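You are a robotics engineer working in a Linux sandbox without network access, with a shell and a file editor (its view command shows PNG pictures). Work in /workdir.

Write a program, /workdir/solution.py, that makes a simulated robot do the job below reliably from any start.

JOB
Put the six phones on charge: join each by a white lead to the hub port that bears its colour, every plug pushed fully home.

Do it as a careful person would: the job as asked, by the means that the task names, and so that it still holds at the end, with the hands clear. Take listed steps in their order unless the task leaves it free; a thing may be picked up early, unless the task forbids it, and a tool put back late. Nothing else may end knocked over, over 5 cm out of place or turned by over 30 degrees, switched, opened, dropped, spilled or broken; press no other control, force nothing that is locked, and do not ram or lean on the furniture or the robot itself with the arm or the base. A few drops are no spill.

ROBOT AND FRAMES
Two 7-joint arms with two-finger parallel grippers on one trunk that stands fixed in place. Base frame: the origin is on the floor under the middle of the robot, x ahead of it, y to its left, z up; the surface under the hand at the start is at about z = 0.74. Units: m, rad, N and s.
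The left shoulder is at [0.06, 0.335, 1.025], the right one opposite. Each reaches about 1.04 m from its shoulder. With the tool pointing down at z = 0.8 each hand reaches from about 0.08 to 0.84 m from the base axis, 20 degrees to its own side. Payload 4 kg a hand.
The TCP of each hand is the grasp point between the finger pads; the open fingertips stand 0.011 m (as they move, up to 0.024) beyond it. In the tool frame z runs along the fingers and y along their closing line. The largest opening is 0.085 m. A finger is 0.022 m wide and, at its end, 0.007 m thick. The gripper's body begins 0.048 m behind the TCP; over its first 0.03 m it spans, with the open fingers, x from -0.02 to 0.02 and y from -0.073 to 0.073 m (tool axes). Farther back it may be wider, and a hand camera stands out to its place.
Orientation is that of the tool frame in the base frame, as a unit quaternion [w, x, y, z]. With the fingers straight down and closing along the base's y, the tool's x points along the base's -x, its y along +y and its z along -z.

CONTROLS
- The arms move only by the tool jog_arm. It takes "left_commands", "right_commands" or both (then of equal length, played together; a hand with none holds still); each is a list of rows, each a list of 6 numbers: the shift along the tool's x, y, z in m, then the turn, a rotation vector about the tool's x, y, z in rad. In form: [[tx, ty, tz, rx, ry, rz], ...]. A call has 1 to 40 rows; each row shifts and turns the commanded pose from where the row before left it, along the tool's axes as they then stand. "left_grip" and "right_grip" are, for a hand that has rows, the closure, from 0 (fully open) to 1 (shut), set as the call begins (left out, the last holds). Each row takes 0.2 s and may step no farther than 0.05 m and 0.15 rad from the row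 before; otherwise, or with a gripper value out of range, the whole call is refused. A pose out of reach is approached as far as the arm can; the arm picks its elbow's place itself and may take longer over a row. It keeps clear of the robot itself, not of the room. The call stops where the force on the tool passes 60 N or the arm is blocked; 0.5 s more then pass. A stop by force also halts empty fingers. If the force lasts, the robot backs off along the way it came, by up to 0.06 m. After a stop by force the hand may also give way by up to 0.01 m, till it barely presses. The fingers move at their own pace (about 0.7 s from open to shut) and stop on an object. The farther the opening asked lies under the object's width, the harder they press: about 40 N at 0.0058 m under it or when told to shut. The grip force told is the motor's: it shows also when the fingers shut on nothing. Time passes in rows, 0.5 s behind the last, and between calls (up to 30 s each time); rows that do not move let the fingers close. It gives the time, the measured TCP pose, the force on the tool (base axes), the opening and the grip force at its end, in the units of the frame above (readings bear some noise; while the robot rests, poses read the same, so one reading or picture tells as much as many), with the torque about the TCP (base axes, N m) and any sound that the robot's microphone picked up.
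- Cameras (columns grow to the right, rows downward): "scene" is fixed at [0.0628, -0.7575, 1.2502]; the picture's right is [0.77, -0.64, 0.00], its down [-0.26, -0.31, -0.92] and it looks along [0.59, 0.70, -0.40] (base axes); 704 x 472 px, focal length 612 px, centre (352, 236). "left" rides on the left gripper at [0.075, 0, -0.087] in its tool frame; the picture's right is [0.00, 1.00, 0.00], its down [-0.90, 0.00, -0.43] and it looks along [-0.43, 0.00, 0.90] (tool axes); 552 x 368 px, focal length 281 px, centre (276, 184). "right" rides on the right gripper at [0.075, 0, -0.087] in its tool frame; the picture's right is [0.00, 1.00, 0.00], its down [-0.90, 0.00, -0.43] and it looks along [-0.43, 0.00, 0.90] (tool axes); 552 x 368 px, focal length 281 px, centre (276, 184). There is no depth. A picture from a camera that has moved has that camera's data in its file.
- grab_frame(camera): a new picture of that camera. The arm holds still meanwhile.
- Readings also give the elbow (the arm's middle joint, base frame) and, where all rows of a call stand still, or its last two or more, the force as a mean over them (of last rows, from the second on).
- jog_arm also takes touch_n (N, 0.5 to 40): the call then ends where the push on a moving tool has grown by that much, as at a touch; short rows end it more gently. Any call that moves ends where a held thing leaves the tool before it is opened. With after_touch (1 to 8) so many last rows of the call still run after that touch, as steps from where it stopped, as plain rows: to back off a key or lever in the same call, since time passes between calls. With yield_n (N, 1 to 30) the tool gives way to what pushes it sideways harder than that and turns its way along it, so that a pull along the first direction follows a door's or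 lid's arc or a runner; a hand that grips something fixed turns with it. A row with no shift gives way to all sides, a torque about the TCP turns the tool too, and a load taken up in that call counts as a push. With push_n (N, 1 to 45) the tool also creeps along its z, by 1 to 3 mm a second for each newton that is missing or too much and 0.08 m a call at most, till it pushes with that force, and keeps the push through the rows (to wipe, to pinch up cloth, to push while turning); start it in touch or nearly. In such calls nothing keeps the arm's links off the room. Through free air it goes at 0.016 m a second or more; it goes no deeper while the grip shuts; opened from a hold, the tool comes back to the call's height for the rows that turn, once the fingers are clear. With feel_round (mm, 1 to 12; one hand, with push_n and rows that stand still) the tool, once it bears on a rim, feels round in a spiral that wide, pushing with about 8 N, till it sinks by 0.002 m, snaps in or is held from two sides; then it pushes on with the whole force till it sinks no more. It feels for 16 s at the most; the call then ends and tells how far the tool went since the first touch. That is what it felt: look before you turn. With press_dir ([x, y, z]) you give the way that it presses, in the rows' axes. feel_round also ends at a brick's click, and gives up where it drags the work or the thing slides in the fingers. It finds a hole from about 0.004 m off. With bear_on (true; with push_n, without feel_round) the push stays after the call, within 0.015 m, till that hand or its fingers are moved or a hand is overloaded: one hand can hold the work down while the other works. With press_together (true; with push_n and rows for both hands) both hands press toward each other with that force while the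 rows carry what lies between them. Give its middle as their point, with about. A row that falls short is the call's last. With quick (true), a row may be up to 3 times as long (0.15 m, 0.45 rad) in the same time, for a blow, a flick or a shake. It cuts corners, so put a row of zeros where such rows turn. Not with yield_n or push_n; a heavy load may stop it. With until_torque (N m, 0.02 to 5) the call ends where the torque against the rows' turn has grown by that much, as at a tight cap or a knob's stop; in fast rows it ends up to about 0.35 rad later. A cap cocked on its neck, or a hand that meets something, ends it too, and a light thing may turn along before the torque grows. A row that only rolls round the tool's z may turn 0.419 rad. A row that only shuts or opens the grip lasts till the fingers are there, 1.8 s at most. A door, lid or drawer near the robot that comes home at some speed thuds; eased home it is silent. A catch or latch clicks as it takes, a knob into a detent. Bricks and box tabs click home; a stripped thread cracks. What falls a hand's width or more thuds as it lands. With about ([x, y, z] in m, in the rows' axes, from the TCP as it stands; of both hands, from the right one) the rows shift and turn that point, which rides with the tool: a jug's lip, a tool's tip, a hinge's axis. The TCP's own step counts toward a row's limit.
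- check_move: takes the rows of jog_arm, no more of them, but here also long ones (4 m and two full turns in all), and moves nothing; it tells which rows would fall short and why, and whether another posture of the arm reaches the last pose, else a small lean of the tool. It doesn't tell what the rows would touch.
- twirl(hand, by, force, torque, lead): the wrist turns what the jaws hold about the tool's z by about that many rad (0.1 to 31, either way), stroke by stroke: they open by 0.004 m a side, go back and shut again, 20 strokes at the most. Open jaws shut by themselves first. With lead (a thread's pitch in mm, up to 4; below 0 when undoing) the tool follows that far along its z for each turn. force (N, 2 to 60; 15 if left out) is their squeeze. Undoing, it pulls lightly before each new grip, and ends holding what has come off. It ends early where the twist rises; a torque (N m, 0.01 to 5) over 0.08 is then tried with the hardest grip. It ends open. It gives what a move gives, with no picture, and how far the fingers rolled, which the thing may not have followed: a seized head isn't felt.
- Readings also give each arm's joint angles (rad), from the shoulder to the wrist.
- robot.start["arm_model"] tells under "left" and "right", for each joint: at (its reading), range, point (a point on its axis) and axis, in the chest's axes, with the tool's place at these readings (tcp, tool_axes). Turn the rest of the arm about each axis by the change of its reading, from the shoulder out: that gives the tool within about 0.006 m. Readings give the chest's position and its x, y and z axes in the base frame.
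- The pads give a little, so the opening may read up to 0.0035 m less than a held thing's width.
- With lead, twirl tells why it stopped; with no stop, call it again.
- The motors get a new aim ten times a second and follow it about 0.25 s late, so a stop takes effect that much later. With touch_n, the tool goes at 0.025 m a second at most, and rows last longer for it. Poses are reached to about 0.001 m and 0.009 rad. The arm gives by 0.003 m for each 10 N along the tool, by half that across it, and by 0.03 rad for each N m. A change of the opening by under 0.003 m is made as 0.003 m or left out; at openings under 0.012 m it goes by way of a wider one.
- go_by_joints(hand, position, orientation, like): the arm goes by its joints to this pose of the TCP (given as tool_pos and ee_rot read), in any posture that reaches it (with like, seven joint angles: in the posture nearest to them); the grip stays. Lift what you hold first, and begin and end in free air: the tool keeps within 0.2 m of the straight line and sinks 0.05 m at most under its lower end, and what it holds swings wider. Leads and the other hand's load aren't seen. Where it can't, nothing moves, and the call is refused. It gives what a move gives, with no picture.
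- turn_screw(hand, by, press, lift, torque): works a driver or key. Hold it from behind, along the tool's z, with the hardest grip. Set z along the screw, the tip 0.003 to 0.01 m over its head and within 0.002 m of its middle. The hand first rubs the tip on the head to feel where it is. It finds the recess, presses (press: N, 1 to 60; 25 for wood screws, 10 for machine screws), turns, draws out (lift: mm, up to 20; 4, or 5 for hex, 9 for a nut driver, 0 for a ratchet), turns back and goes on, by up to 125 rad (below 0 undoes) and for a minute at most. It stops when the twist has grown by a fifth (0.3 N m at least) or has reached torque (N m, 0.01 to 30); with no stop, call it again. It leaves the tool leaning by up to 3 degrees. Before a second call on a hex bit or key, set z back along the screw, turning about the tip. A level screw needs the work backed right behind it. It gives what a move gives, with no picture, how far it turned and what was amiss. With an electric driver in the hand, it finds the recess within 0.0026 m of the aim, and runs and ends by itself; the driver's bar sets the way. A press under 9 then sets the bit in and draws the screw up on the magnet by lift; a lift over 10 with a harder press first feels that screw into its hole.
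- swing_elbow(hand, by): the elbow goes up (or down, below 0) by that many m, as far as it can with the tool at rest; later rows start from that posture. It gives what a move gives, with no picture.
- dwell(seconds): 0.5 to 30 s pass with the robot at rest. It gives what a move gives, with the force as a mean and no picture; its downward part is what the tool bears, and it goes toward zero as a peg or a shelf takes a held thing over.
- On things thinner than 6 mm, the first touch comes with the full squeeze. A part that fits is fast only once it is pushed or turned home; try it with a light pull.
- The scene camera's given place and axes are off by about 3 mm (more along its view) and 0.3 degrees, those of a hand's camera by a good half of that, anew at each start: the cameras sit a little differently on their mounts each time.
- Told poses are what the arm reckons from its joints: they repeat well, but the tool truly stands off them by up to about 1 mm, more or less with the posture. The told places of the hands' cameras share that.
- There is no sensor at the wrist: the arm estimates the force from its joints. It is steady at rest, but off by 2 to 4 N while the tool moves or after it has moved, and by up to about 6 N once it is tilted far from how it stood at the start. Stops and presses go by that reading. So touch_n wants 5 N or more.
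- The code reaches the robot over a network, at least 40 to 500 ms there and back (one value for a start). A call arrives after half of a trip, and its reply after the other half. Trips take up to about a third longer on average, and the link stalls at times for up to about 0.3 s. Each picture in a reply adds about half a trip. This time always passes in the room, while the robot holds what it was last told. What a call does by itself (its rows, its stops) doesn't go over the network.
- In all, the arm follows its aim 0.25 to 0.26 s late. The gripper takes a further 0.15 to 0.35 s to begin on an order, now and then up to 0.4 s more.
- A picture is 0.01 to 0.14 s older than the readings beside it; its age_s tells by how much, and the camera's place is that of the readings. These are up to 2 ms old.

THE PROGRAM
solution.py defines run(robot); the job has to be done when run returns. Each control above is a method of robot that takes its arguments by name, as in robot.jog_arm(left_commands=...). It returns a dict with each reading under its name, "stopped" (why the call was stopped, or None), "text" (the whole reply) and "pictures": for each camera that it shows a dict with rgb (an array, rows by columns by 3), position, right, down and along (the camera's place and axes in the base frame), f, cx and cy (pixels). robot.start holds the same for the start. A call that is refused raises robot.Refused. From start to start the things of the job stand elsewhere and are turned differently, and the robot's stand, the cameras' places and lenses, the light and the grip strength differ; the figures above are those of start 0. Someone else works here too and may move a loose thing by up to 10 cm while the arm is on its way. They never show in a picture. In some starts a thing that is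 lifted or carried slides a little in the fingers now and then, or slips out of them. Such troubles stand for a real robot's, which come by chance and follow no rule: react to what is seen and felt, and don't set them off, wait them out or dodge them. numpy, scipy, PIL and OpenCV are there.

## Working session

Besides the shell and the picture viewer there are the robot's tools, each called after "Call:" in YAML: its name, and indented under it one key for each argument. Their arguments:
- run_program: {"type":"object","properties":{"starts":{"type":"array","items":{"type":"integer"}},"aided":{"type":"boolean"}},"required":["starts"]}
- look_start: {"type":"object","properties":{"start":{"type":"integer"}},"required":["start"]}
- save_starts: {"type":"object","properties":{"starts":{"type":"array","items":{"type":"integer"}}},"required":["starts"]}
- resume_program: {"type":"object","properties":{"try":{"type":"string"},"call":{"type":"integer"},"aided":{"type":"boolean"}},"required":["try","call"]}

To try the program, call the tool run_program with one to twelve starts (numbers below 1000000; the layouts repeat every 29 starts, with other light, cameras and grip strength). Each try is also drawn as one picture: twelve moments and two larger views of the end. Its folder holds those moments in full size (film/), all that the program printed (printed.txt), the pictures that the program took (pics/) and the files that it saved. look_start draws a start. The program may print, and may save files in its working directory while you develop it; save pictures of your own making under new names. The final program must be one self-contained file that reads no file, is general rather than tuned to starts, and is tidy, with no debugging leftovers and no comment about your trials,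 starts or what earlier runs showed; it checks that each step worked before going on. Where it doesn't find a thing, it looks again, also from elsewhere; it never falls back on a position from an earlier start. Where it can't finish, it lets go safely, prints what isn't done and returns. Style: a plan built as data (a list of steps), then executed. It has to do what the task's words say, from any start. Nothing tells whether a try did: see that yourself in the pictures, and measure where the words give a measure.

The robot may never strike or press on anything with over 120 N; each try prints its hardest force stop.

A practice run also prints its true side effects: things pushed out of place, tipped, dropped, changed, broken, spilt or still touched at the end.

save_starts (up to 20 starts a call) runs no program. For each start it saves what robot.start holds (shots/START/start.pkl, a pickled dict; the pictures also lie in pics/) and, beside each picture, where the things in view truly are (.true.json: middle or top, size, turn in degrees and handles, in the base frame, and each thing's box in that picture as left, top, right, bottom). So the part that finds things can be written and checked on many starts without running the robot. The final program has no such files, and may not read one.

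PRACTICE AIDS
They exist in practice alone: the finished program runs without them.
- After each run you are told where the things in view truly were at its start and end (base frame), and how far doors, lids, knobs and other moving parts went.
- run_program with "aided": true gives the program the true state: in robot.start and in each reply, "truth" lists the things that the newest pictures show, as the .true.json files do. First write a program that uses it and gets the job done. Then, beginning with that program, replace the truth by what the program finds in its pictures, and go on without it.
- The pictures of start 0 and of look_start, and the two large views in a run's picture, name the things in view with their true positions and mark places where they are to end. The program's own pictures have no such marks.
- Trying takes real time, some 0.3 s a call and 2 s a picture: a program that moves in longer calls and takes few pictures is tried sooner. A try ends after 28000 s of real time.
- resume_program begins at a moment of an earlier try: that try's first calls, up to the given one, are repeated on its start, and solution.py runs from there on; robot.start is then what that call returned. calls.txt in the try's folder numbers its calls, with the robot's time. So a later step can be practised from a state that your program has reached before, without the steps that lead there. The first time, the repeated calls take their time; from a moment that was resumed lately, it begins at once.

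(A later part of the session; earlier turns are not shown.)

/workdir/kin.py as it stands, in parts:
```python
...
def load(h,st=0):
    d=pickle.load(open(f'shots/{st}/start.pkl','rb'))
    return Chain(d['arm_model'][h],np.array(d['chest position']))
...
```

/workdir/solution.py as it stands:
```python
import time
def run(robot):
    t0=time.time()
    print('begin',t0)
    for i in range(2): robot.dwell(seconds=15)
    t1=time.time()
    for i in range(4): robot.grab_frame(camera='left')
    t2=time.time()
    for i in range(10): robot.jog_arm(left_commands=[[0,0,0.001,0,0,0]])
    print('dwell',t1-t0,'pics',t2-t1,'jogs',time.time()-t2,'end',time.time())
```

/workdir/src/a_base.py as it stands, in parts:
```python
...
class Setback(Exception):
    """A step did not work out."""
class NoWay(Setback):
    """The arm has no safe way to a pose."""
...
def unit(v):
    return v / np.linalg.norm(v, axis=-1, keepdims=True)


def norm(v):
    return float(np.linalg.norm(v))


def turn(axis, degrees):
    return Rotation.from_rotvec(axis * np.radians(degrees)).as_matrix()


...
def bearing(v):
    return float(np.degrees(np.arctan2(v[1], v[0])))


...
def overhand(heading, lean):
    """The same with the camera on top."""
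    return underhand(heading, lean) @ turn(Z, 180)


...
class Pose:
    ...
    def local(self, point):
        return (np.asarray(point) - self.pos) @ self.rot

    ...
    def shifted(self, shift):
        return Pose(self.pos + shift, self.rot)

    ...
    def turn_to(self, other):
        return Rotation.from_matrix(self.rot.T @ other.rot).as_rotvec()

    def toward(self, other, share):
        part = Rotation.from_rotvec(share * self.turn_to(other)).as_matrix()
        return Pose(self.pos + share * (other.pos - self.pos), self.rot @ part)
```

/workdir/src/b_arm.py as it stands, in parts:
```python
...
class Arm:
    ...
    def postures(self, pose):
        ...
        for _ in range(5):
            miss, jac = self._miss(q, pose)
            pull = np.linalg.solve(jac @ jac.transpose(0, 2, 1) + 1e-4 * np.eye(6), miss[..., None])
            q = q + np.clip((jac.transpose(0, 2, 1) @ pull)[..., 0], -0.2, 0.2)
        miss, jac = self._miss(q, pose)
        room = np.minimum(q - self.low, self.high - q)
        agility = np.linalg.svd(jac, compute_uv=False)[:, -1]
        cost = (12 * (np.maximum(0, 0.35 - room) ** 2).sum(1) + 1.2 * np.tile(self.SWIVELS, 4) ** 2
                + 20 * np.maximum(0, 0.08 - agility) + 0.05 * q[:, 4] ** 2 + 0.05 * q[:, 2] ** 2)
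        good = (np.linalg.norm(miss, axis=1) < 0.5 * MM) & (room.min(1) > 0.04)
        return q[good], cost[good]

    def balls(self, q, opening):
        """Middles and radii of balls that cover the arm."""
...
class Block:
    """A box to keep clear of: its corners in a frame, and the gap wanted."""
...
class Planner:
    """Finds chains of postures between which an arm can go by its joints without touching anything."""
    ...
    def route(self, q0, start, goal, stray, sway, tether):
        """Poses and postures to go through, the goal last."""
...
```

```bash
cd /workdir && sed -i 's/+ 20 \* np.maximum(0, 0.08 - agility) + 0.05 \* q\[:, 4\] \*\* 2 + 0.05 \* q\[:, 2\] \*\* 2)/+ 20 * np.maximum(0, 0.08 - agility) + 0.05 * (q[:, [2, 4]] ** 2).sum(1) + 0.3 * (q[:, 5] < 0))/' src/b_arm.py && cat > src/c_view.py <<'EOF'
# ---------------------------------------------------------------- pictures

class View:
    """A picture with its camera; mount corrects the camera's place, in the camera's own axes."""

    def __init__(self, shot, mount):
        self.rgb = shot["rgb"].astype(np.float32)
        self.grey = self.rgb.mean(2)
        self.axes = np.array([shot["right"], shot["down"], shot["along"]])
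        self.eye = np.array(shot["position"]) + mount @ self.axes
        self.lens = np.array([[shot["f"], 0, shot["cx"] - 0.5], [0, shot["f"], shot["cy"] - 0.5], [0, 0, 1]])

    def project(self, points):
        seen = (np.asarray(points) - self.eye) @ (self.lens @ self.axes).T
        return seen[..., :2] / seen[..., 2:]

    def sees(self, point, border=6):
        pixel, size = self.project(point), vec(*self.grey.shape[::-1])
        return (point - self.eye) @ self.axes[2] > 0 and (pixel > border).all() and (pixel < size - border).all()

    def sample(self, pixels):
        u, v = np.moveaxis(pixels.astype(np.float32), -1, 0)
        return cv2.remap(self.grey, u, v, cv2.INTER_CUBIC, borderMode=cv2.BORDER_REPLICATE)

    def flatten(self, sheet, image=None):
        """The picture as if painted on a sheet; black where the sheet is out of view."""
        rays = np.column_stack([sheet.step * sheet.frame.rot[:, 1], sheet.step * sheet.frame.rot[:, 0],
                                sheet.point(0, 0) - self.eye])
        return cv2.warpPerspective(self.rgb if image is None else image, self.lens @ self.axes @ rays,
                                   sheet.shape[::-1], flags=cv2.INTER_LINEAR | cv2.WARP_INVERSE_MAP)


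class Sheet:
    """A grid round the origin of a frame: rows run along the frame's x, columns along its y."""

    def __init__(self, frame, half_x, half_y, step):
        self.frame, self.step = frame, step
        self.middle = np.round(vec(half_x, half_y) / step).astype(int)
        self.shape = tuple(int(n) for n in 2 * self.middle + 1)

    def point(self, row, column):
        return self.frame.point(np.append((vec(row, column) - self.middle) * self.step, 0))

    def mean(self, image, size, at=(0, 0)):
        """For each cell, the mean over a rectangle of this size that lies off the cell by at."""
        def comb(length):
            cells = length / self.step
            reach = int(np.ceil(cells / 2 - 0.5))
            weights = np.clip(cells / 2 + 0.5 - np.abs(np.arange(-reach, reach + 1)), 0, 1)
            return (weights / weights.sum()).astype(np.float32)
        means = cv2.sepFilter2D(image, -1, comb(size[1]), comb(size[0]))
        if at == (0, 0):
            return means
        shift = np.float32([[1, 0, -at[1] / self.step], [0, 1, -at[0] / self.step]])
        return cv2.warpAffine(means, shift, self.shape[::-1])

    def peak(self, score):
        """The place and the height of the highest score."""
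        row, column = np.unravel_index(score.argmax(), score.shape)
        shifts = []
        for line, k in ((score[:, column], row), (score[row], column)):
            a, b, c = line[k - 1:k + 2] if 0 < k < len(line) - 1 else (0, 1, 0)
            shifts.append(0.5 * (c - a) / max(2 * b - a - c, 1e-9))
        return self.point(row + shifts[0], column + shifts[1]), float(score[row, column])


def meeting_point(views, points):
    """Where the lines from the cameras through these points meet, and by how much they miss."""
    across = [np.eye(3) - np.outer(d, d) for d in (unit(p - view.eye) for view, p in zip(views, points))]
    spot = np.linalg.solve(sum(across), sum(m @ view.eye for m, view in zip(across, views)))
    return spot, max(norm(m @ (spot - view.eye)) for m, view in zip(across, views))


def saturation(rgb):
    return (rgb.max(-1) - rgb.min(-1)) / (rgb.max(-1) + 25)


EOF
cat > t3.py <<'EOF'
import pickle,time
exec(''.join(open(f'src/{f}.py').read() for f in('a_base','b_arm','c_view')))
out=[]
for f in('a0','a2','a3'):
    v=View(pickle.load(open(f'runs/003_start0/{f}.pkl','rb')),np.zeros(3))
    sh=Sheet(Pose(vec(.5222,-.0503,.781),np.eye(3)),.045,.16,.00025)
    im=v.flatten(sh)[...,::-1].astype(np.uint8).copy()
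    for k in range(-40,41,10): cv2.line(im,(0,180+4*k),(30,180+4*k),(0,0,255),1); cv2.line(im,(630,180+4*k),(650,180+4*k),(0,0,255),1)
    out.append(im)
cv2.imwrite('v/m1.png',np.vstack(out))
EOF
python3 t3.py
```

```text
(no output)
```

View /workdir/v/m1.png

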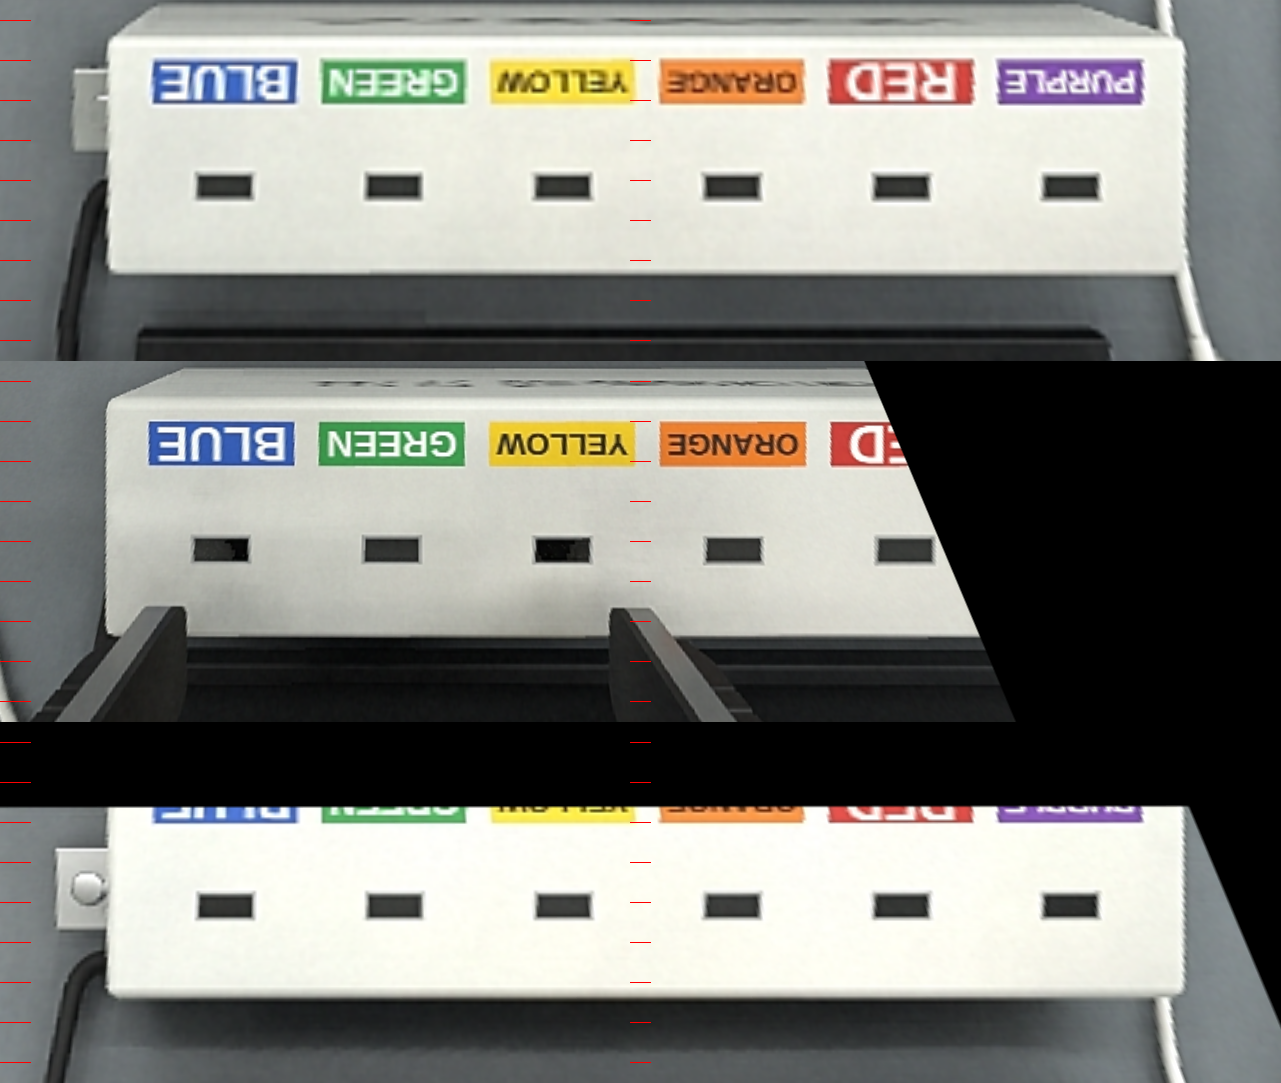

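```bash
cd /workdir && cat > t4.py <<'EOF'
import pickle,time,glob
exec(''.join(open(f'src/{f}.py').read() for f in('a_base','b_arm','c_view')))
np.set_printoptions(precision=3,suppress=True,linewidth=160)
# average finger picture after aligning by translation, for drawing a model
ims=[]
for s in range(38):
    d=pickle.load(open(f'shots/{s}/start.pkl','rb'))
    for h in('left','right'):
        ims.append(d['pictures'][h]['rgb'].mean(2).astype(np.float32))
        if s==0:
            c=d['pictures'][h];q=d[h+'_ee_rot'];R=Rotation.from_quat([*q[1:],q[0]]).as_matrix()
            print(R.T@(np.array(c['position'])-d[h+'_tool_pos']),np.array([c['right'],c['down'],c['along']])@R,c['f'],c['cx'],c['cy'],c.keys())
print(len(ims))
c=pickle.load(open('runs/003_start0/a7.pkl','rb'))
im=np.clip((c['rgb']/255.)**0.6*255,0,255).astype(np.uint8)[200:368,40:240,::-1]
im=cv2.resize(im,None,fx=6,fy=6,interpolation=cv2.INTER_CUBIC)
cv2.imwrite('v/m1.png',im)
EOF
python3 t4.py
```

```text
[ 0.074  0.001 -0.088] [[-0.     1.    -0.001]
 [-0.903 -0.001 -0.43 ]
 [-0.43   0.001  0.903]] 281.1 276.0 184.0 dict_keys(['position', 'right', 'down', 'along', 'f', 'cx', 'cy', 'age_s', 'rgb'])
[ 0.075  0.    -0.086] [[-0.002  1.    -0.   ]
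 [-0.903 -0.002 -0.43 ]
 [-0.43  -0.001  0.903]] 281.1 276.0 184.0 dict_keys(['position', 'right', 'down', 'along', 'f', 'cx', 'cy', 'age_s', 'rgb'])
76
```

View /workdir/v/m1.png

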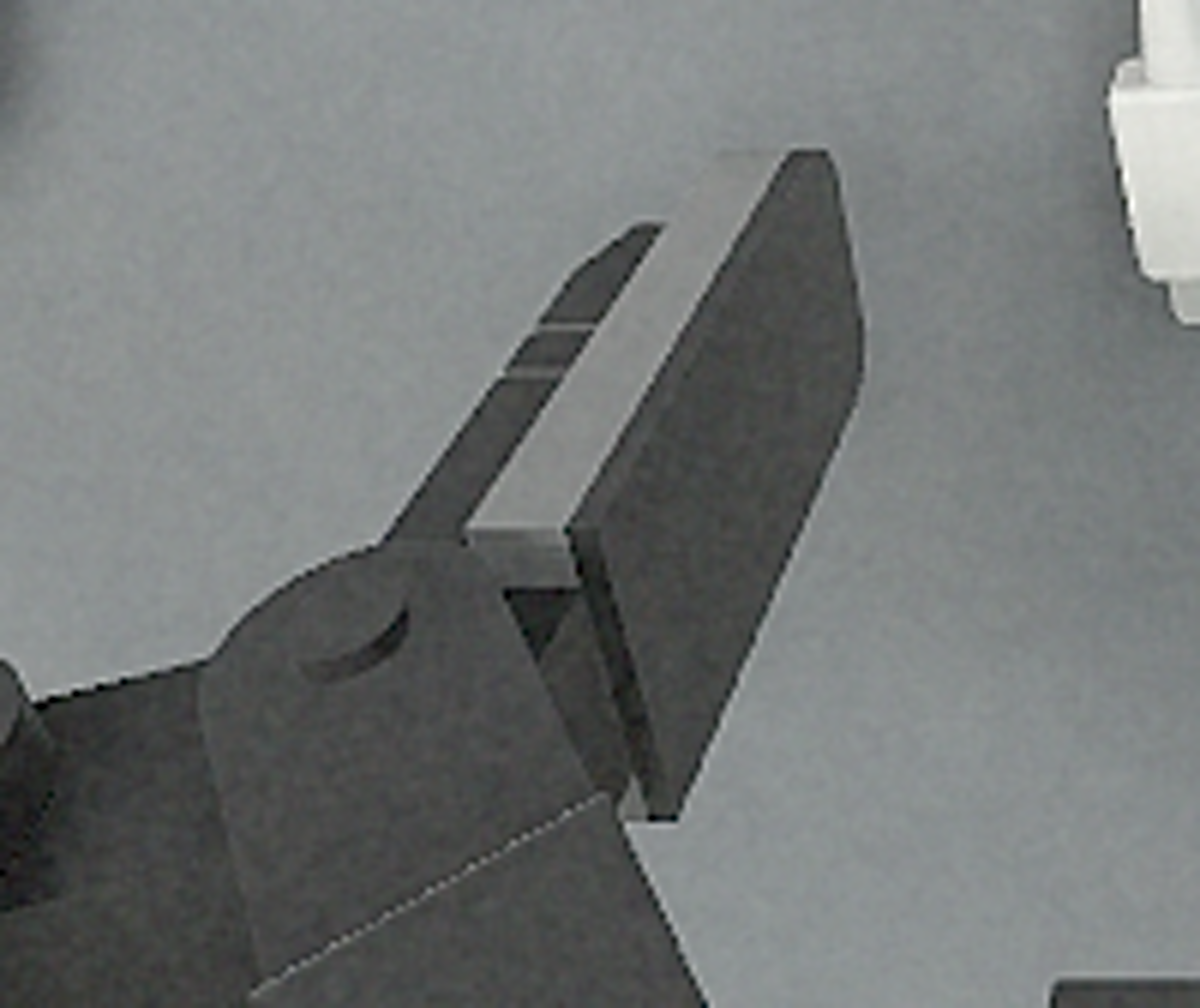

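```bash
cd /workdir && cat >> src/c_view.py <<'EOF'
def seek_edges(view, starts, ends, brighter, reach):
    """Look across short stretches for an edge that is brighter on the side of these points.

    Gives the pixel where each edge was found, its normal, and how steep it is."""
    a, b = view.project(starts), view.project(ends)
    middle = (a + b) / 2
    normal = unit(b - a) @ np.array([[0.0, 1], [-1, 0]])
    normal *= np.sign(((view.project(brighter) - middle) * normal).sum(1))[:, None]
    steps = np.arange(-reach - 0.5, reach + 0.51, 0.25)
    profile = np.mean([view.sample((middle + share * (b - a))[:, None] + steps[:, None] * normal[:, None])
                       for share in (-0.4, -0.2, 0, 0.2, 0.4)], 0)
    slope = profile[:, 4:] - profile[:, :-4]
    best = np.clip(slope.argmax(1), 1, slope.shape[1] - 2)
    before, top, after = (slope[np.arange(len(best)), best + k] for k in (-1, 0, 1))
    nudge = np.clip(0.5 * (after - before) / np.maximum(2 * top - before - after, 1e-6), -1, 1)
    return middle + (steps[best + 2] + 0.25 * nudge)[:, None] * normal, normal, top


def stretches(start, end, count):
    """A line cut into equal stretches: their starts and their ends."""
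    cuts = np.linspace(start, end, count + 1)
    return cuts[:-1], cuts[1:]


EOF
cat > t4.py <<'EOF'
import pickle,time,glob
exec(''.join(open(f'src/{f}.py').read() for f in('a_base','b_arm','c_view')))
np.set_printoptions(precision=3,suppress=True,linewidth=160)
def model(g):
    yi,yo,zr=g;S=[];E=[];B=[]
    for s in(1,-1):
        for a,b,n in((vec(.011,s*yi,zr+.002),vec(.011,s*yi,zr+.03),8),(vec(.011,s*yo,zr+.002),vec(.011,s*yo,zr+.02),5),(vec(.011,s*(yi+.0008),zr),vec(.011,s*(yo-.0008),zr),3)):
            x,y=stretches(a,b,n);S+=list(x);E+=list(y);B+=[vec(.011,s*(yi+yo)/2,zr+.015)]*n
    return np.array(S),np.array(E),np.array(B)
data=[]
for s in range(38):
    d=pickle.load(open(f'shots/{s}/start.pkl','rb'))
    for h in('left','right'):
        q=d[h+'_ee_rot'];T=Pose(np.array(d[h+'_tool_pos']),Rotation.from_quat([*q[1:],q[0]]).as_matrix())
        data.append((d['pictures'][h],T,d[h+'_width']))
def fit(shot,T,g):
    m=np.zeros(3);S,E,B=(T.point(p) for p in model(g))
    for reach in(12,5,2):
        px,n,w=seek_edges(View(shot,m),S,E,B,reach)
        v=View(shot,m);e0=v.eye-m@v.axes
        def res(x):
            v.eye=e0+x@v.axes*MM
            return ((v.project((S+E)/2)-px)*n).sum(1)
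        r=least_squares(res,m/MM,loss='cauchy',f_scale=reach/4);m=r.x*MM
    return m,r.fun,w,(px,n)
g=vec(.0435,.0485,-.0245)
for it in range(4):
    out=[fit(s,T,g) for s,T,_ in data]
    M=np.array([o[0] for o in out]);print(g*1e3,'mean',M.mean(0)*1e3,'sd',M.std(0)*1e3,'res',np.median([np.abs(o[1]).mean() for o in out]),np.max([np.abs(o[1]).mean() for o in out]))
    def res(gg):
        S,E,B=model(gg*MM);r=[]
        for (s,T,_),o in zip(data,out):
            v=View.__new__(View);v.axes=np.array([s['right'],s['down'],s['along']]);v.eye=np.array(s['position'])+(o[0]-M.mean(0))@v.axes;v.lens=np.array([[s['f'],0,275.5],[0,s['f'],183.5],[0,0,1]])
            r.append(((v.project(T.point((S+E)/2))-o[3][0])*o[3][1]).sum(1))
        return np.concatenate(r)
    g=least_squares(res,g/MM,loss='cauchy').x*MM
print(np.mean([o[1] for o in out],0)); print(np.median([o[2] for o in out],0),np.min([o[2] for o in out],0))
told=np.array([T.local(s['position'])-CAMERA for s,T,_ in data])
true=np.array([T.local(View(s,o[0]).eye)-CAMERA for (s,T,_),o in zip(data,out)])
print('told',told.mean(0)*1e3,told.std(0)*1e3,'true',true.mean(0)*1e3,true.std(0)*1e3,[np.corrcoef(told[:,k],true[:,k])[0,1] for k in range(3)])
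print(np.c_[told,true][:10]*1e3, set(w for _,_,w in data))
EOF
python3 t4.py
```

```text
[ 43.5  48.5 -24.5] mean [-0.012  0.098  2.732] sd [1.253 1.119 2.106] res 0.13152698116100678 0.45307475583385515
[ 44.347  49.522 -25.718] mean [-0.011 -0.146  0.306] sd [1.271 1.078 2.194] res 0.11290704680335531 0.3070770502120661
[ 44.346  49.523 -26.058] mean [-0.011  0.001 -0.004] sd [1.271 1.079 2.193] res 0.11131056267698218 0.35328902384593985
[ 44.346  49.523 -26.058] mean [-0.011 -0.002  0.003] sd [1.271 1.079 2.188] res 0.11149389666764782 0.352513862579906
[-0.025 -0.015  0.001  0.002  0.016  0.015  0.019  0.037  0.013  0.015 -0.002  0.002  0.029 -0.073 -0.076 -0.077 -0.003 -0.004 -0.005 -0.004 -0.006 -0.005
 -0.012 -0.007 -0.038 -0.017 -0.005  0.003  0.027  0.077  0.08   0.093]
[53.273 53.713 54.901 54.565 54.565 53.791 53.394 55.297 57.083 57.205 52.879 53.629 57.155 36.139 39.299 40.139 50.354 50.412 51.302 52.356 52.238 52.105
 52.872 53.118 54.713 54.674 52.14  51.335 55.399 35.449 39.682 41.103] [23.978 22.96  21.964 23.508 25.122 23.374 23.528 23.812 23.138 23.93  20.157 22.382 25.108 13.442 14.554 12.503 23.308 24.418 23.931 23.695 25.187 26.034
 25.282 26.081 23.398 25.374 21.946 24.519 25.719 15.689 17.35  19.455]
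told [ 0.06   0.083 -0.082] [0.525 0.541 0.552] true [ 0.06   0.072 -0.078] [1.125 0.992 2.018] [np.float64(-0.00016169914259558997), np.float64(-0.31561178297119474), np.float64(-0.014286854194005518)]
[[-0.7    0.8   -0.6    1.136 -1.406 -2.413]
 [-0.073  0.323  0.55   0.832  0.721  0.948]
 [ 0.599  0.451 -0.7    2.26  -1.591 -0.508]
 [ 0.327  0.3    0.249 -0.602 -0.303  2.671]
 [-0.8    0.3   -0.5   -1.841  0.07   2.139]
 [-0.1    0.1    0.1   -0.897  0.777  2.401]
 [-0.154  1.125 -0.502 -1.002 -0.563  1.168]
 [-0.1    0.25   0.2   -0.072  1.448  2.489]
 [ 0.5   -0.8   -0.5    0.073  0.402  2.439]
 [ 0.373 -0.177  0.35  -0.266  0.754 -2.136]] {0.0853, 0.085, 0.0851, 0.0852}
```

```bash
cd /workdir
cat > t5.py <<'EOF'
import pickle,time,glob
exec(open('t4.py').read().split("data=[]")[0]+"def fit"+open('t4.py').read().split("def fit")[1].split("g=vec")[0])
for f in sorted(glob.glob('runs/003_start0/a*.pkl')+glob.glob('runs/005_start0/c*.pkl')):
    c=pickle.load(open(f,'rb'));st=c['st']
    h=min(('left','right'),key=lambda h:norm(np.array(st[h+'_tool_pos'])-c['position']))
    q=st[h+'_ee_rot'];T=Pose(np.array(st[h+'_tool_pos']),Rotation.from_quat([*q[1:],q[0]]).as_matrix())
    s=''
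    if st[h+'_width']>.084:
        o=fit(c,T,vec(.04435,.04952,-.02606));s=(o[0]*1e3,np.abs(o[1]).mean().round(2))
    print(f[-7:],h,(T.local(c['position'])-CAMERA)*1e3,(np.array([c['right'],c['along']])@T.rot).ravel(),s)
print(c['position'],c['right'],q)
EOF
python3 t5.py
```

```text
/a0.pkl right [-0.273  0.273  0.351] [-0.     1.    -0.    -0.43   0.     0.903] (array([ 0.285, -1.2  ,  0.054]), np.float64(0.08))
/a1.pkl right [0.173 0.077 0.75 ] [-0.001  1.    -0.001 -0.431  0.     0.902] (array([ 0.49 , -0.736, -0.089]), np.float64(0.12))
a10.pkl left [ 0.44  -0.966 -0.812] [-0.     1.     0.001 -0.43  -0.001  0.903] 
/a2.pkl right [-0.4    0.151  0.4  ] [-0.001  1.    -0.001 -0.43   0.001  0.903] (array([ 0.385, -1.349, -0.042]), np.float64(0.12))
/a3.pkl right [-0.282  0.622  0.748] [-0.001  1.     0.    -0.43  -0.001  0.903] (array([ 0.1  , -1.052, -0.287]), np.float64(0.09))
/a4.pkl right [-0.518  0.433  0.648] [-0.002  1.    -0.001 -0.429 -0.     0.903] (array([ 0.23 , -1.208, -0.306]), np.float64(0.13))
/a5.pkl right [-0.254  0.2    0.598] [-0.001  1.    -0.001 -0.431  0.     0.902] (array([ 0.41 , -1.166, -0.143]), np.float64(0.12))
/a6.pkl left [-0.646  0.7   -1.303] [-0.001  1.    -0.    -0.432  0.     0.902] (array([-2.05 , -1.308, -1.751]), np.float64(0.09))
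/a7.pkl left [-0.7  0.8 -0.5] [-0.     1.    -0.001 -0.43   0.001  0.903] (array([-2.231, -0.8  , -2.503]), np.float64(0.09))
/a8.pkl left [-1.001 -0.81  -0.506] [-0.002  1.     0.001 -0.431 -0.002  0.902] (array([-0.331, -1.197, -2.644]), np.float64(0.09))
/a9.pkl left [ 0.735 -1.146 -0.288] [-0.001  1.     0.001 -0.432 -0.002  0.902] (array([-0.04 ,  0.405, -2.033]), np.float64(0.1))
/c0.pkl left [-0.478  0.99  -0.603] [-0.002  1.     0.001 -0.43  -0.002  0.903] 
/c1.pkl left [-0.868  1.    -0.364] [-0.002  1.     0.002 -0.429 -0.002  0.903] 
/c2.pkl right [ 0.227 -0.294  0.544] [-0.     1.    -0.001 -0.431  0.     0.902] (array([ 0.835, -0.772,  0.129]), np.float64(0.1))
/c3.pkl left [-0.601  0.793  0.074] [-0.001  1.    -0.    -0.431 -0.     0.902] 
/c4.pkl right [ 0.033 -0.154  0.591] [-0.     1.     0.002 -0.431 -0.001  0.902] (array([ 0.835, -0.934, -0.016]), np.float64(0.11))
/c5.pkl left [-1.077  1.152 -0.302] [-0.001  1.     0.001 -0.43  -0.001  0.903] 
/c6.pkl right [ 0.041 -0.055  0.59 ] [-0.     1.     0.002 -0.431 -0.001  0.902] (array([ 0.735, -0.932, -0.008]), np.float64(0.1))
/c7.pkl right [ 479.905  345.876 -348.529] [ 0.566 -0.817 -0.111 -0.659 -0.529  0.534] (array([-7.226, -7.866, -3.206]), np.float64(0.97))
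[ 0.063 -0.757  1.25 ] [ 0.766 -0.643  0.   ] [0.069, -0.674, 0.733, 0.065]
```

```bash
cd /workdir && python3 - <<'EOF'
s=open('src/c_view.py').read()
s=s.replace('''    """A picture with its camera; mount corrects the camera's place, in the camera's own axes."""

    def __init__(self, shot, mount):''','''    """A picture, with the camera that took it from the point eye."""

    def __init__(self, shot, eye):''').replace('''np.array(shot["position"]) + mount @ self.axes''','eye')
s+='''def find_mount(shot, tool):
    """The camera's place in the tool frame, from the grey strips on the sides of the open fingers."""
    inner, outer, rear = 44.35 * MM, 49.52 * MM, -26.06 * MM
    pieces, brighter = [], []
    for side in (1, -1):
        for start, end, count in (((inner, rear + 0.002), (inner, rear + 0.03), 8),
                                  ((outer, rear + 0.002), (outer, rear + 0.02), 5),
                                  ((inner + 0.0008, rear), (outer - 0.0008, rear), 3)):
            pieces.append(stretches(*(vec(PAD_HALF, side * y, z) for y, z in (start, end)), count))
            brighter += [vec(PAD_HALF, side * (inner + outer) / 2, rear + 0.015)] * count
    starts, ends = (tool.point(np.vstack(part)) for part in zip(*pieces))
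    view = View(shot, tool.point(CAMERA))

    def misses(shift):
        view.eye = tool.point(CAMERA + shift * MM)
        return ((view.project((starts + ends) / 2) - pixels) * normals).sum(1)

    shift = np.zeros(3)
    for reach in (12, 5, 2):
        view.eye = tool.point(CAMERA + shift * MM)
        pixels, normals, _ = seek_edges(view, starts, ends, tool.point(brighter), reach)
        shift = least_squares(misses, shift, loss="cauchy", f_scale=reach / 4).x
    return CAMERA + shift * MM if np.median(np.abs(misses(shift))) < 0.4 else None


'''
open('src/c_view.py','w').write(s)
EOF
cat > src/e_hand.py <<'EOF'
# ---------------------------------------------------------------- hands

class Rig:
    """The robot with its latest readings, its two hands and what they have to keep clear of."""

    def __init__(self, robot):
        self.robot, self.reading = robot, dict(robot.start)
        self.blocks = [TRUNK, Block(BASE, (0.28, -1, 0), (2, 1, TABLE_ABOUT + 0.21), 0.03)]
        self.left, self.right = Hand(self, "left", 1), Hand(self, "right", -1)
        self.left.other, self.right.other = self.right, self.left
        self.hands = self.left, self.right

    def call(self, control, **arguments):
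        try:
            reply = getattr(self.robot, control)(**arguments)
        except self.robot.Refused as refusal:
            raise NoWay(f"{control} was refused: {refusal}") from None
        self.reading.update(reply)
        return reply

    def wait(self, seconds):
        self.call("dwell", seconds=seconds)


class Hand:
    """One arm with its gripper and its camera."""

    def __init__(self, rig, name, side):
        self.rig, self.name, self.side = rig, name, side
        self.arm = Arm(rig.reading["arm_model"][name], np.array(rig.reading["chest position"]))
        self.other = None
        self.mount = CAMERA

    def _read(self, what):
        return self.rig.reading[f"{self.name}_{what}"]

    @property
    def pose(self):
        w, x, y, z = self._read("ee_rot")
        return Pose(np.array(self._read("tool_pos")), Rotation.from_quat([x, y, z, w]).as_matrix())

    @property
    def joints(self):
        return np.array(self._read("joint angles"))

    @property
    def opening(self):
        return self._read("width")

    @property
    def force(self):
        return np.array(self._read("ft_force"))

    def planner(self, alone=False, opening=None):
        middles, radii = self.other.arm.balls(self.other.joints[None], self.other.opening)
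        other = (middles[0] + 10 * alone * Z, radii)
        return Planner(self.arm, self.opening if opening is None else opening, self.rig.blocks, other)

    def go(self, goal, stray=0.15, sway=1.5, tether=None):
        """Go through free air; tether is a point and the farthest that the hand may get from it."""
        for pose, joints in self.planner().route(self.joints, self.pose, goal, stray, sway, tether):
            x, y, z, w = Rotation.from_matrix(pose.rot).as_quat().tolist()
            reply = self.rig.call("go_by_joints", hand=self.name, position=pose.pos.tolist(),
                                  orientation=[w, x, y, z], like=joints.tolist())
            if norm(self.pose.pos - pose.pos) > 0.01:
                raise Setback(f"the {self.name} arm was held up: {reply['stopped']}")

    def jog(self, goal, step=0.02, **options):
        """Go a short way in a straight line, by this much in each row."""
        start = self.pose
        shift, twist = goal.pos - start.pos, start.turn_to(goal)
        count = int(np.clip(np.ceil(max(norm(shift) / step, norm(twist) / 0.1)), 1, 40))
        rows = [np.concatenate([shift @ start.toward(goal, k / count).rot, twist]) / count for k in range(count)]
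        return self.rig.call("jog_arm", **{f"{self.name}_commands": np.array(rows).tolist()}, **options)

    def nudge(self, shift, step=0.02, **options):
        return self.jog(self.pose.shifted(shift), step, **options)

    def open_to(self, opening):
        closure = float(np.clip(1 - opening / FULL_OPENING, 0, 1))
        return self.nudge(np.zeros(3), **{f"{self.name}_grip": closure})

    def _shot(self):
        return self.rig.call("grab_frame", camera=self.name)["pictures"][self.name]

    def look(self):
        return View(self._shot(), self.pose.point(self.mount))

    def look_from(self, eye, rot):
        self.go(Pose(eye - rot @ self.mount, rot))
        return self.look()

    def measure_mount(self):
        """Tell whether the camera's place could be measured; the fingers have to be fully open."""
        mount = find_mount(self._shot(), self.pose)
        if mount is not None:
            self.mount = mount
        return mount is not None


EOF
cat > src/d_site.py <<'EOF'
# ---------------------------------------------------------------- the hub and the phones

TABLE_ABOUT = 0.74
HUB_HEIGHT = 0.041
PORT_ROW = (np.arange(6) - 2.5) * 0.042
LABEL_SIZE, LABEL_OFF = (0.010, 0.034), -0.026
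HUES = {"red": 0, "orange": 25, "yellow": 50, "green": 130, "blue": 222, "purple": 272}


def find_hub(view):
    """The frame of the hub's top, from its row of coloured labels on white; None if it is not in view."""
    colour = saturation(view.rgb)
    white = np.clip(view.rgb.min(2) / np.percentile(view.grey, 99), 0, 1)
    best = (0.5, None)
    for heading in sorted(range(-30, 31, 3), key=abs):
        sheet = Sheet(Pose(vec(0.5, 0, TABLE_ABOUT + HUB_HEIGHT), turn(Z, heading)), 0.4, 0.55, 2 * MM)
        flat_colour, flat_white = view.flatten(sheet, colour), view.flatten(sheet, white)
        label = sheet.mean(flat_colour, LABEL_SIZE, (LABEL_OFF, 0))
        beside = sheet.mean(flat_colour, (0.01, 0.034), (LABEL_OFF + 0.012, 0))
        port = np.clip((label - beside) / 0.4, 0, 1) * sheet.mean(flat_white, (0.03, 0.036))
        row = sum(sheet.mean(port, (sheet.step, sheet.step), (0, y)) for y in PORT_ROW) / len(PORT_ROW)
        place, score = sheet.peak(row)
        if score > best[0]:
            best = (score, Pose(place, sheet.frame.rot))
    return best[1]


EOF
cat > src/z_dev.py <<'EOF'


# ---- development shim
import pickle as _pk, time as _tm, traceback as _tb
class _Rec:
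    def __init__(s, r):
        s._r = r; s.start = r.start; s.Refused = r.Refused; s.log = [('start', {}, r.start)]; s.f = open('log.pkl', 'wb'); _pk.dump(s.log[0], s.f)
        s.truth = r.start.get('truth')
    def __getattr__(s, name):
        def f(**k):
            try: rep = getattr(s._r, name)(**k)
            except s._r.Refused as e:
                _pk.dump((name, k, str(e)), s.f); s.f.flush(); raise
            _pk.dump((name, k, dict(rep)), s.f); s.f.flush()
            if rep.get('truth') is not None: s.truth = rep['truth']
            return rep
        return f
_run = run
def run(robot):
    np.set_printoptions(precision=4, suppress=True, linewidth=170)
    try: _run(_Rec(robot))
    except Exception: _tb.print_exc(file=__import__('sys').stdout)
EOF
cat > build.py <<'EOF'
import sys,glob
# build.py [final | exp.py]
parts=[f for f in sorted(glob.glob('src/[a-y]_*.py'))]
a=sys.argv[1] if len(sys.argv)>1 else ''
s=''.join(open(f).read() for f in parts)
if a.endswith('.py'): s+=open(a).read()
if a!='final': s+=open('src/z_dev.py').read()
open('solution.py','w').write(s.rstrip()+'\n')
compile(s,'solution.py','exec'); print(len(s.split('\n')),'lines')
EOF
cat > dev.py <<'EOF'
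import glob,pickle,time,sys,json
exec(''.join(open(f).read() for f in sorted(glob.glob('/workdir/src/[a-y]_*.py'))))
np.set_printoptions(precision=4,suppress=True,linewidth=170)
def load(run):
    out=[];f=open(run+'/log.pkl','rb')
    while True:
        try: out.append(pickle.load(f))
        except EOFError: return out
def toolpose(d,h):
    q=d[h+'_ee_rot'];return Pose(np.array(d[h+'_tool_pos']),Rotation.from_quat([*q[1:],q[0]]).as_matrix())
def views(run):
    "all pictures of a run: (call number, hand, View, readings, truth)"
    L=load(run);st=dict(L[0][2]);out=[];mount={}
    for i,(n,k,r) in enumerate(L):
        if isinstance(r,str): continue
        st.update(r)
        if n=='grab_frame' and k['camera']!='scene':
            h=k['camera'];T=toolpose(st,h);shot=r['pictures'][h]
            if mount.get(h) is None and st[h+'_width']>.084: mount[h]=find_mount(shot,T)
            m=mount.get(h)
            out.append((i,h,View(shot,T.point(CAMERA if m is None else m)),dict(st),r.get('truth')))
    return out
def mont(ims,cols,f='v/m1.png',scale=1,names=None):
    ims=[cv2.resize(np.clip(i if i.ndim==3 else np.dstack([i]*3),0,255).astype(np.uint8),None,fx=scale,fy=scale,interpolation=cv2.INTER_CUBIC if scale>=1 else cv2.INTER_AREA)[...,::-1].copy() for i in ims]
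    h=max(i.shape[0] for i in ims);w=max(i.shape[1] for i in ims)
    W=np.zeros((h*((len(ims)+cols-1)//cols),w*min(cols,len(ims)),3),np.uint8)
    for k,i in enumerate(ims):
        if names: cv2.putText(i,str(names[k]),(3,13),0,0.45,(0,255,255),1)
        W[k//cols*h:k//cols*h+i.shape[0],k%cols*w:k%cols*w+i.shape[1]]=i
    cv2.imwrite(f,W)
EOF
cat > t6.py <<'EOF'
from dev import *
for s in range(29):
    d=pickle.load(open(f'shots/{s}/start.pkl','rb'));o=[]
    for h in('left','right'):
        T=toolpose(d,h);t=time.time();m=find_mount(d['pictures'][h],T);F=find_hub(View(d['pictures'][h],T.point(m)))
        o.append(None if F is None else (F.pos[:2].round(3).tolist(),round(bearing(F.rot[:,0]))))
    print(s,o,round(time.time()-t,2))
EOF
python3 t6.py
```

```text
0 [([0.522, -0.051], 0), ([0.524, -0.048], 0)] 0.21
1 [([0.423, -0.051], 0), ([0.422, -0.05], 0)] 0.19
2 [None, ([0.472, 0.0], 0)] 0.19
3 [([0.423, 0.048], 0), ([0.422, 0.05], 0)] 0.19
4 [([0.372, -0.048], 0), None] 0.19
5 [None, ([0.371, -0.0], 0)] 0.19
6 [([0.372, -0.053], 0), None] 0.19
7 [([0.523, -0.151], 0), ([0.522, -0.151], 0)] 0.19
8 [None, ([0.472, -0.0], 0)] 0.2
9 [([0.371, -0.051], 0), None] 0.2
10 [([0.422, -0.029], 0), None] 0.2
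11 [None, ([0.421, -0.092], 0)] 0.2
12 [None, None] 0.2
13 [None, None] 0.21
14 [None, None] 0.21
15 [None, None] 0.21
16 [None, ([0.371, -0.05], 0)] 0.2
17 [([0.473, -0.0], 0), ([0.472, -0.002], 0)] 0.19
18 [([0.422, -0.101], 0), ([0.421, -0.1], 0)] 0.18
19 [None, None] 0.19
20 [([0.37, -0.052], 0), None] 0.18
21 [None, ([0.423, 0.002], 0)] 0.19
22 [None, ([0.423, -0.05], 0)] 0.21
23 [None, ([0.524, -0.05], 0)] 0.19
24 [([0.423, -0.1], 0), ([0.421, -0.099], 0)] 0.2
25 [None, None] 0.2
26 [None, ([0.423, -0.001], 0)] 0.19
27 [None, ([0.521, -0.101], 0)] 0.2
28 [([0.371, -0.1], 0), ([0.371, -0.141], 0)] 0.21
```

```bash
cd /workdir && cat > exp1.py <<'EOF'
def run(robot):
    rig=Rig(robot);L,R=rig.hands
    for h in rig.hands: print(h.measure_mount(),h.mount)
    for h in sorted(rig.hands,key=lambda h:-h.side*h.pose.pos[1]):
        h.go(Pose(vec(.42,.33*h.side,1.15),overhand(0,20)))
    v=L.look_from(vec(.42,0.0,1.27),overhand(0,22))
    F=find_hub(v);print(F.pos,rig.reading['t'])
    for y in(-.07,.07): L.look_from(F.point([.03,y,.42]),F.rot@overhand(0,20))
    for h in rig.hands:
        for x,y,z in((.2,.27,.37),(.12,.3,.33)):
            h.look_from(F.point([x,y*h.side,z]),F.rot@overhand(0,12))
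    print(rig.reading['t'])
EOF
python3 build.py exp1.py
```

```text
606 lines
```

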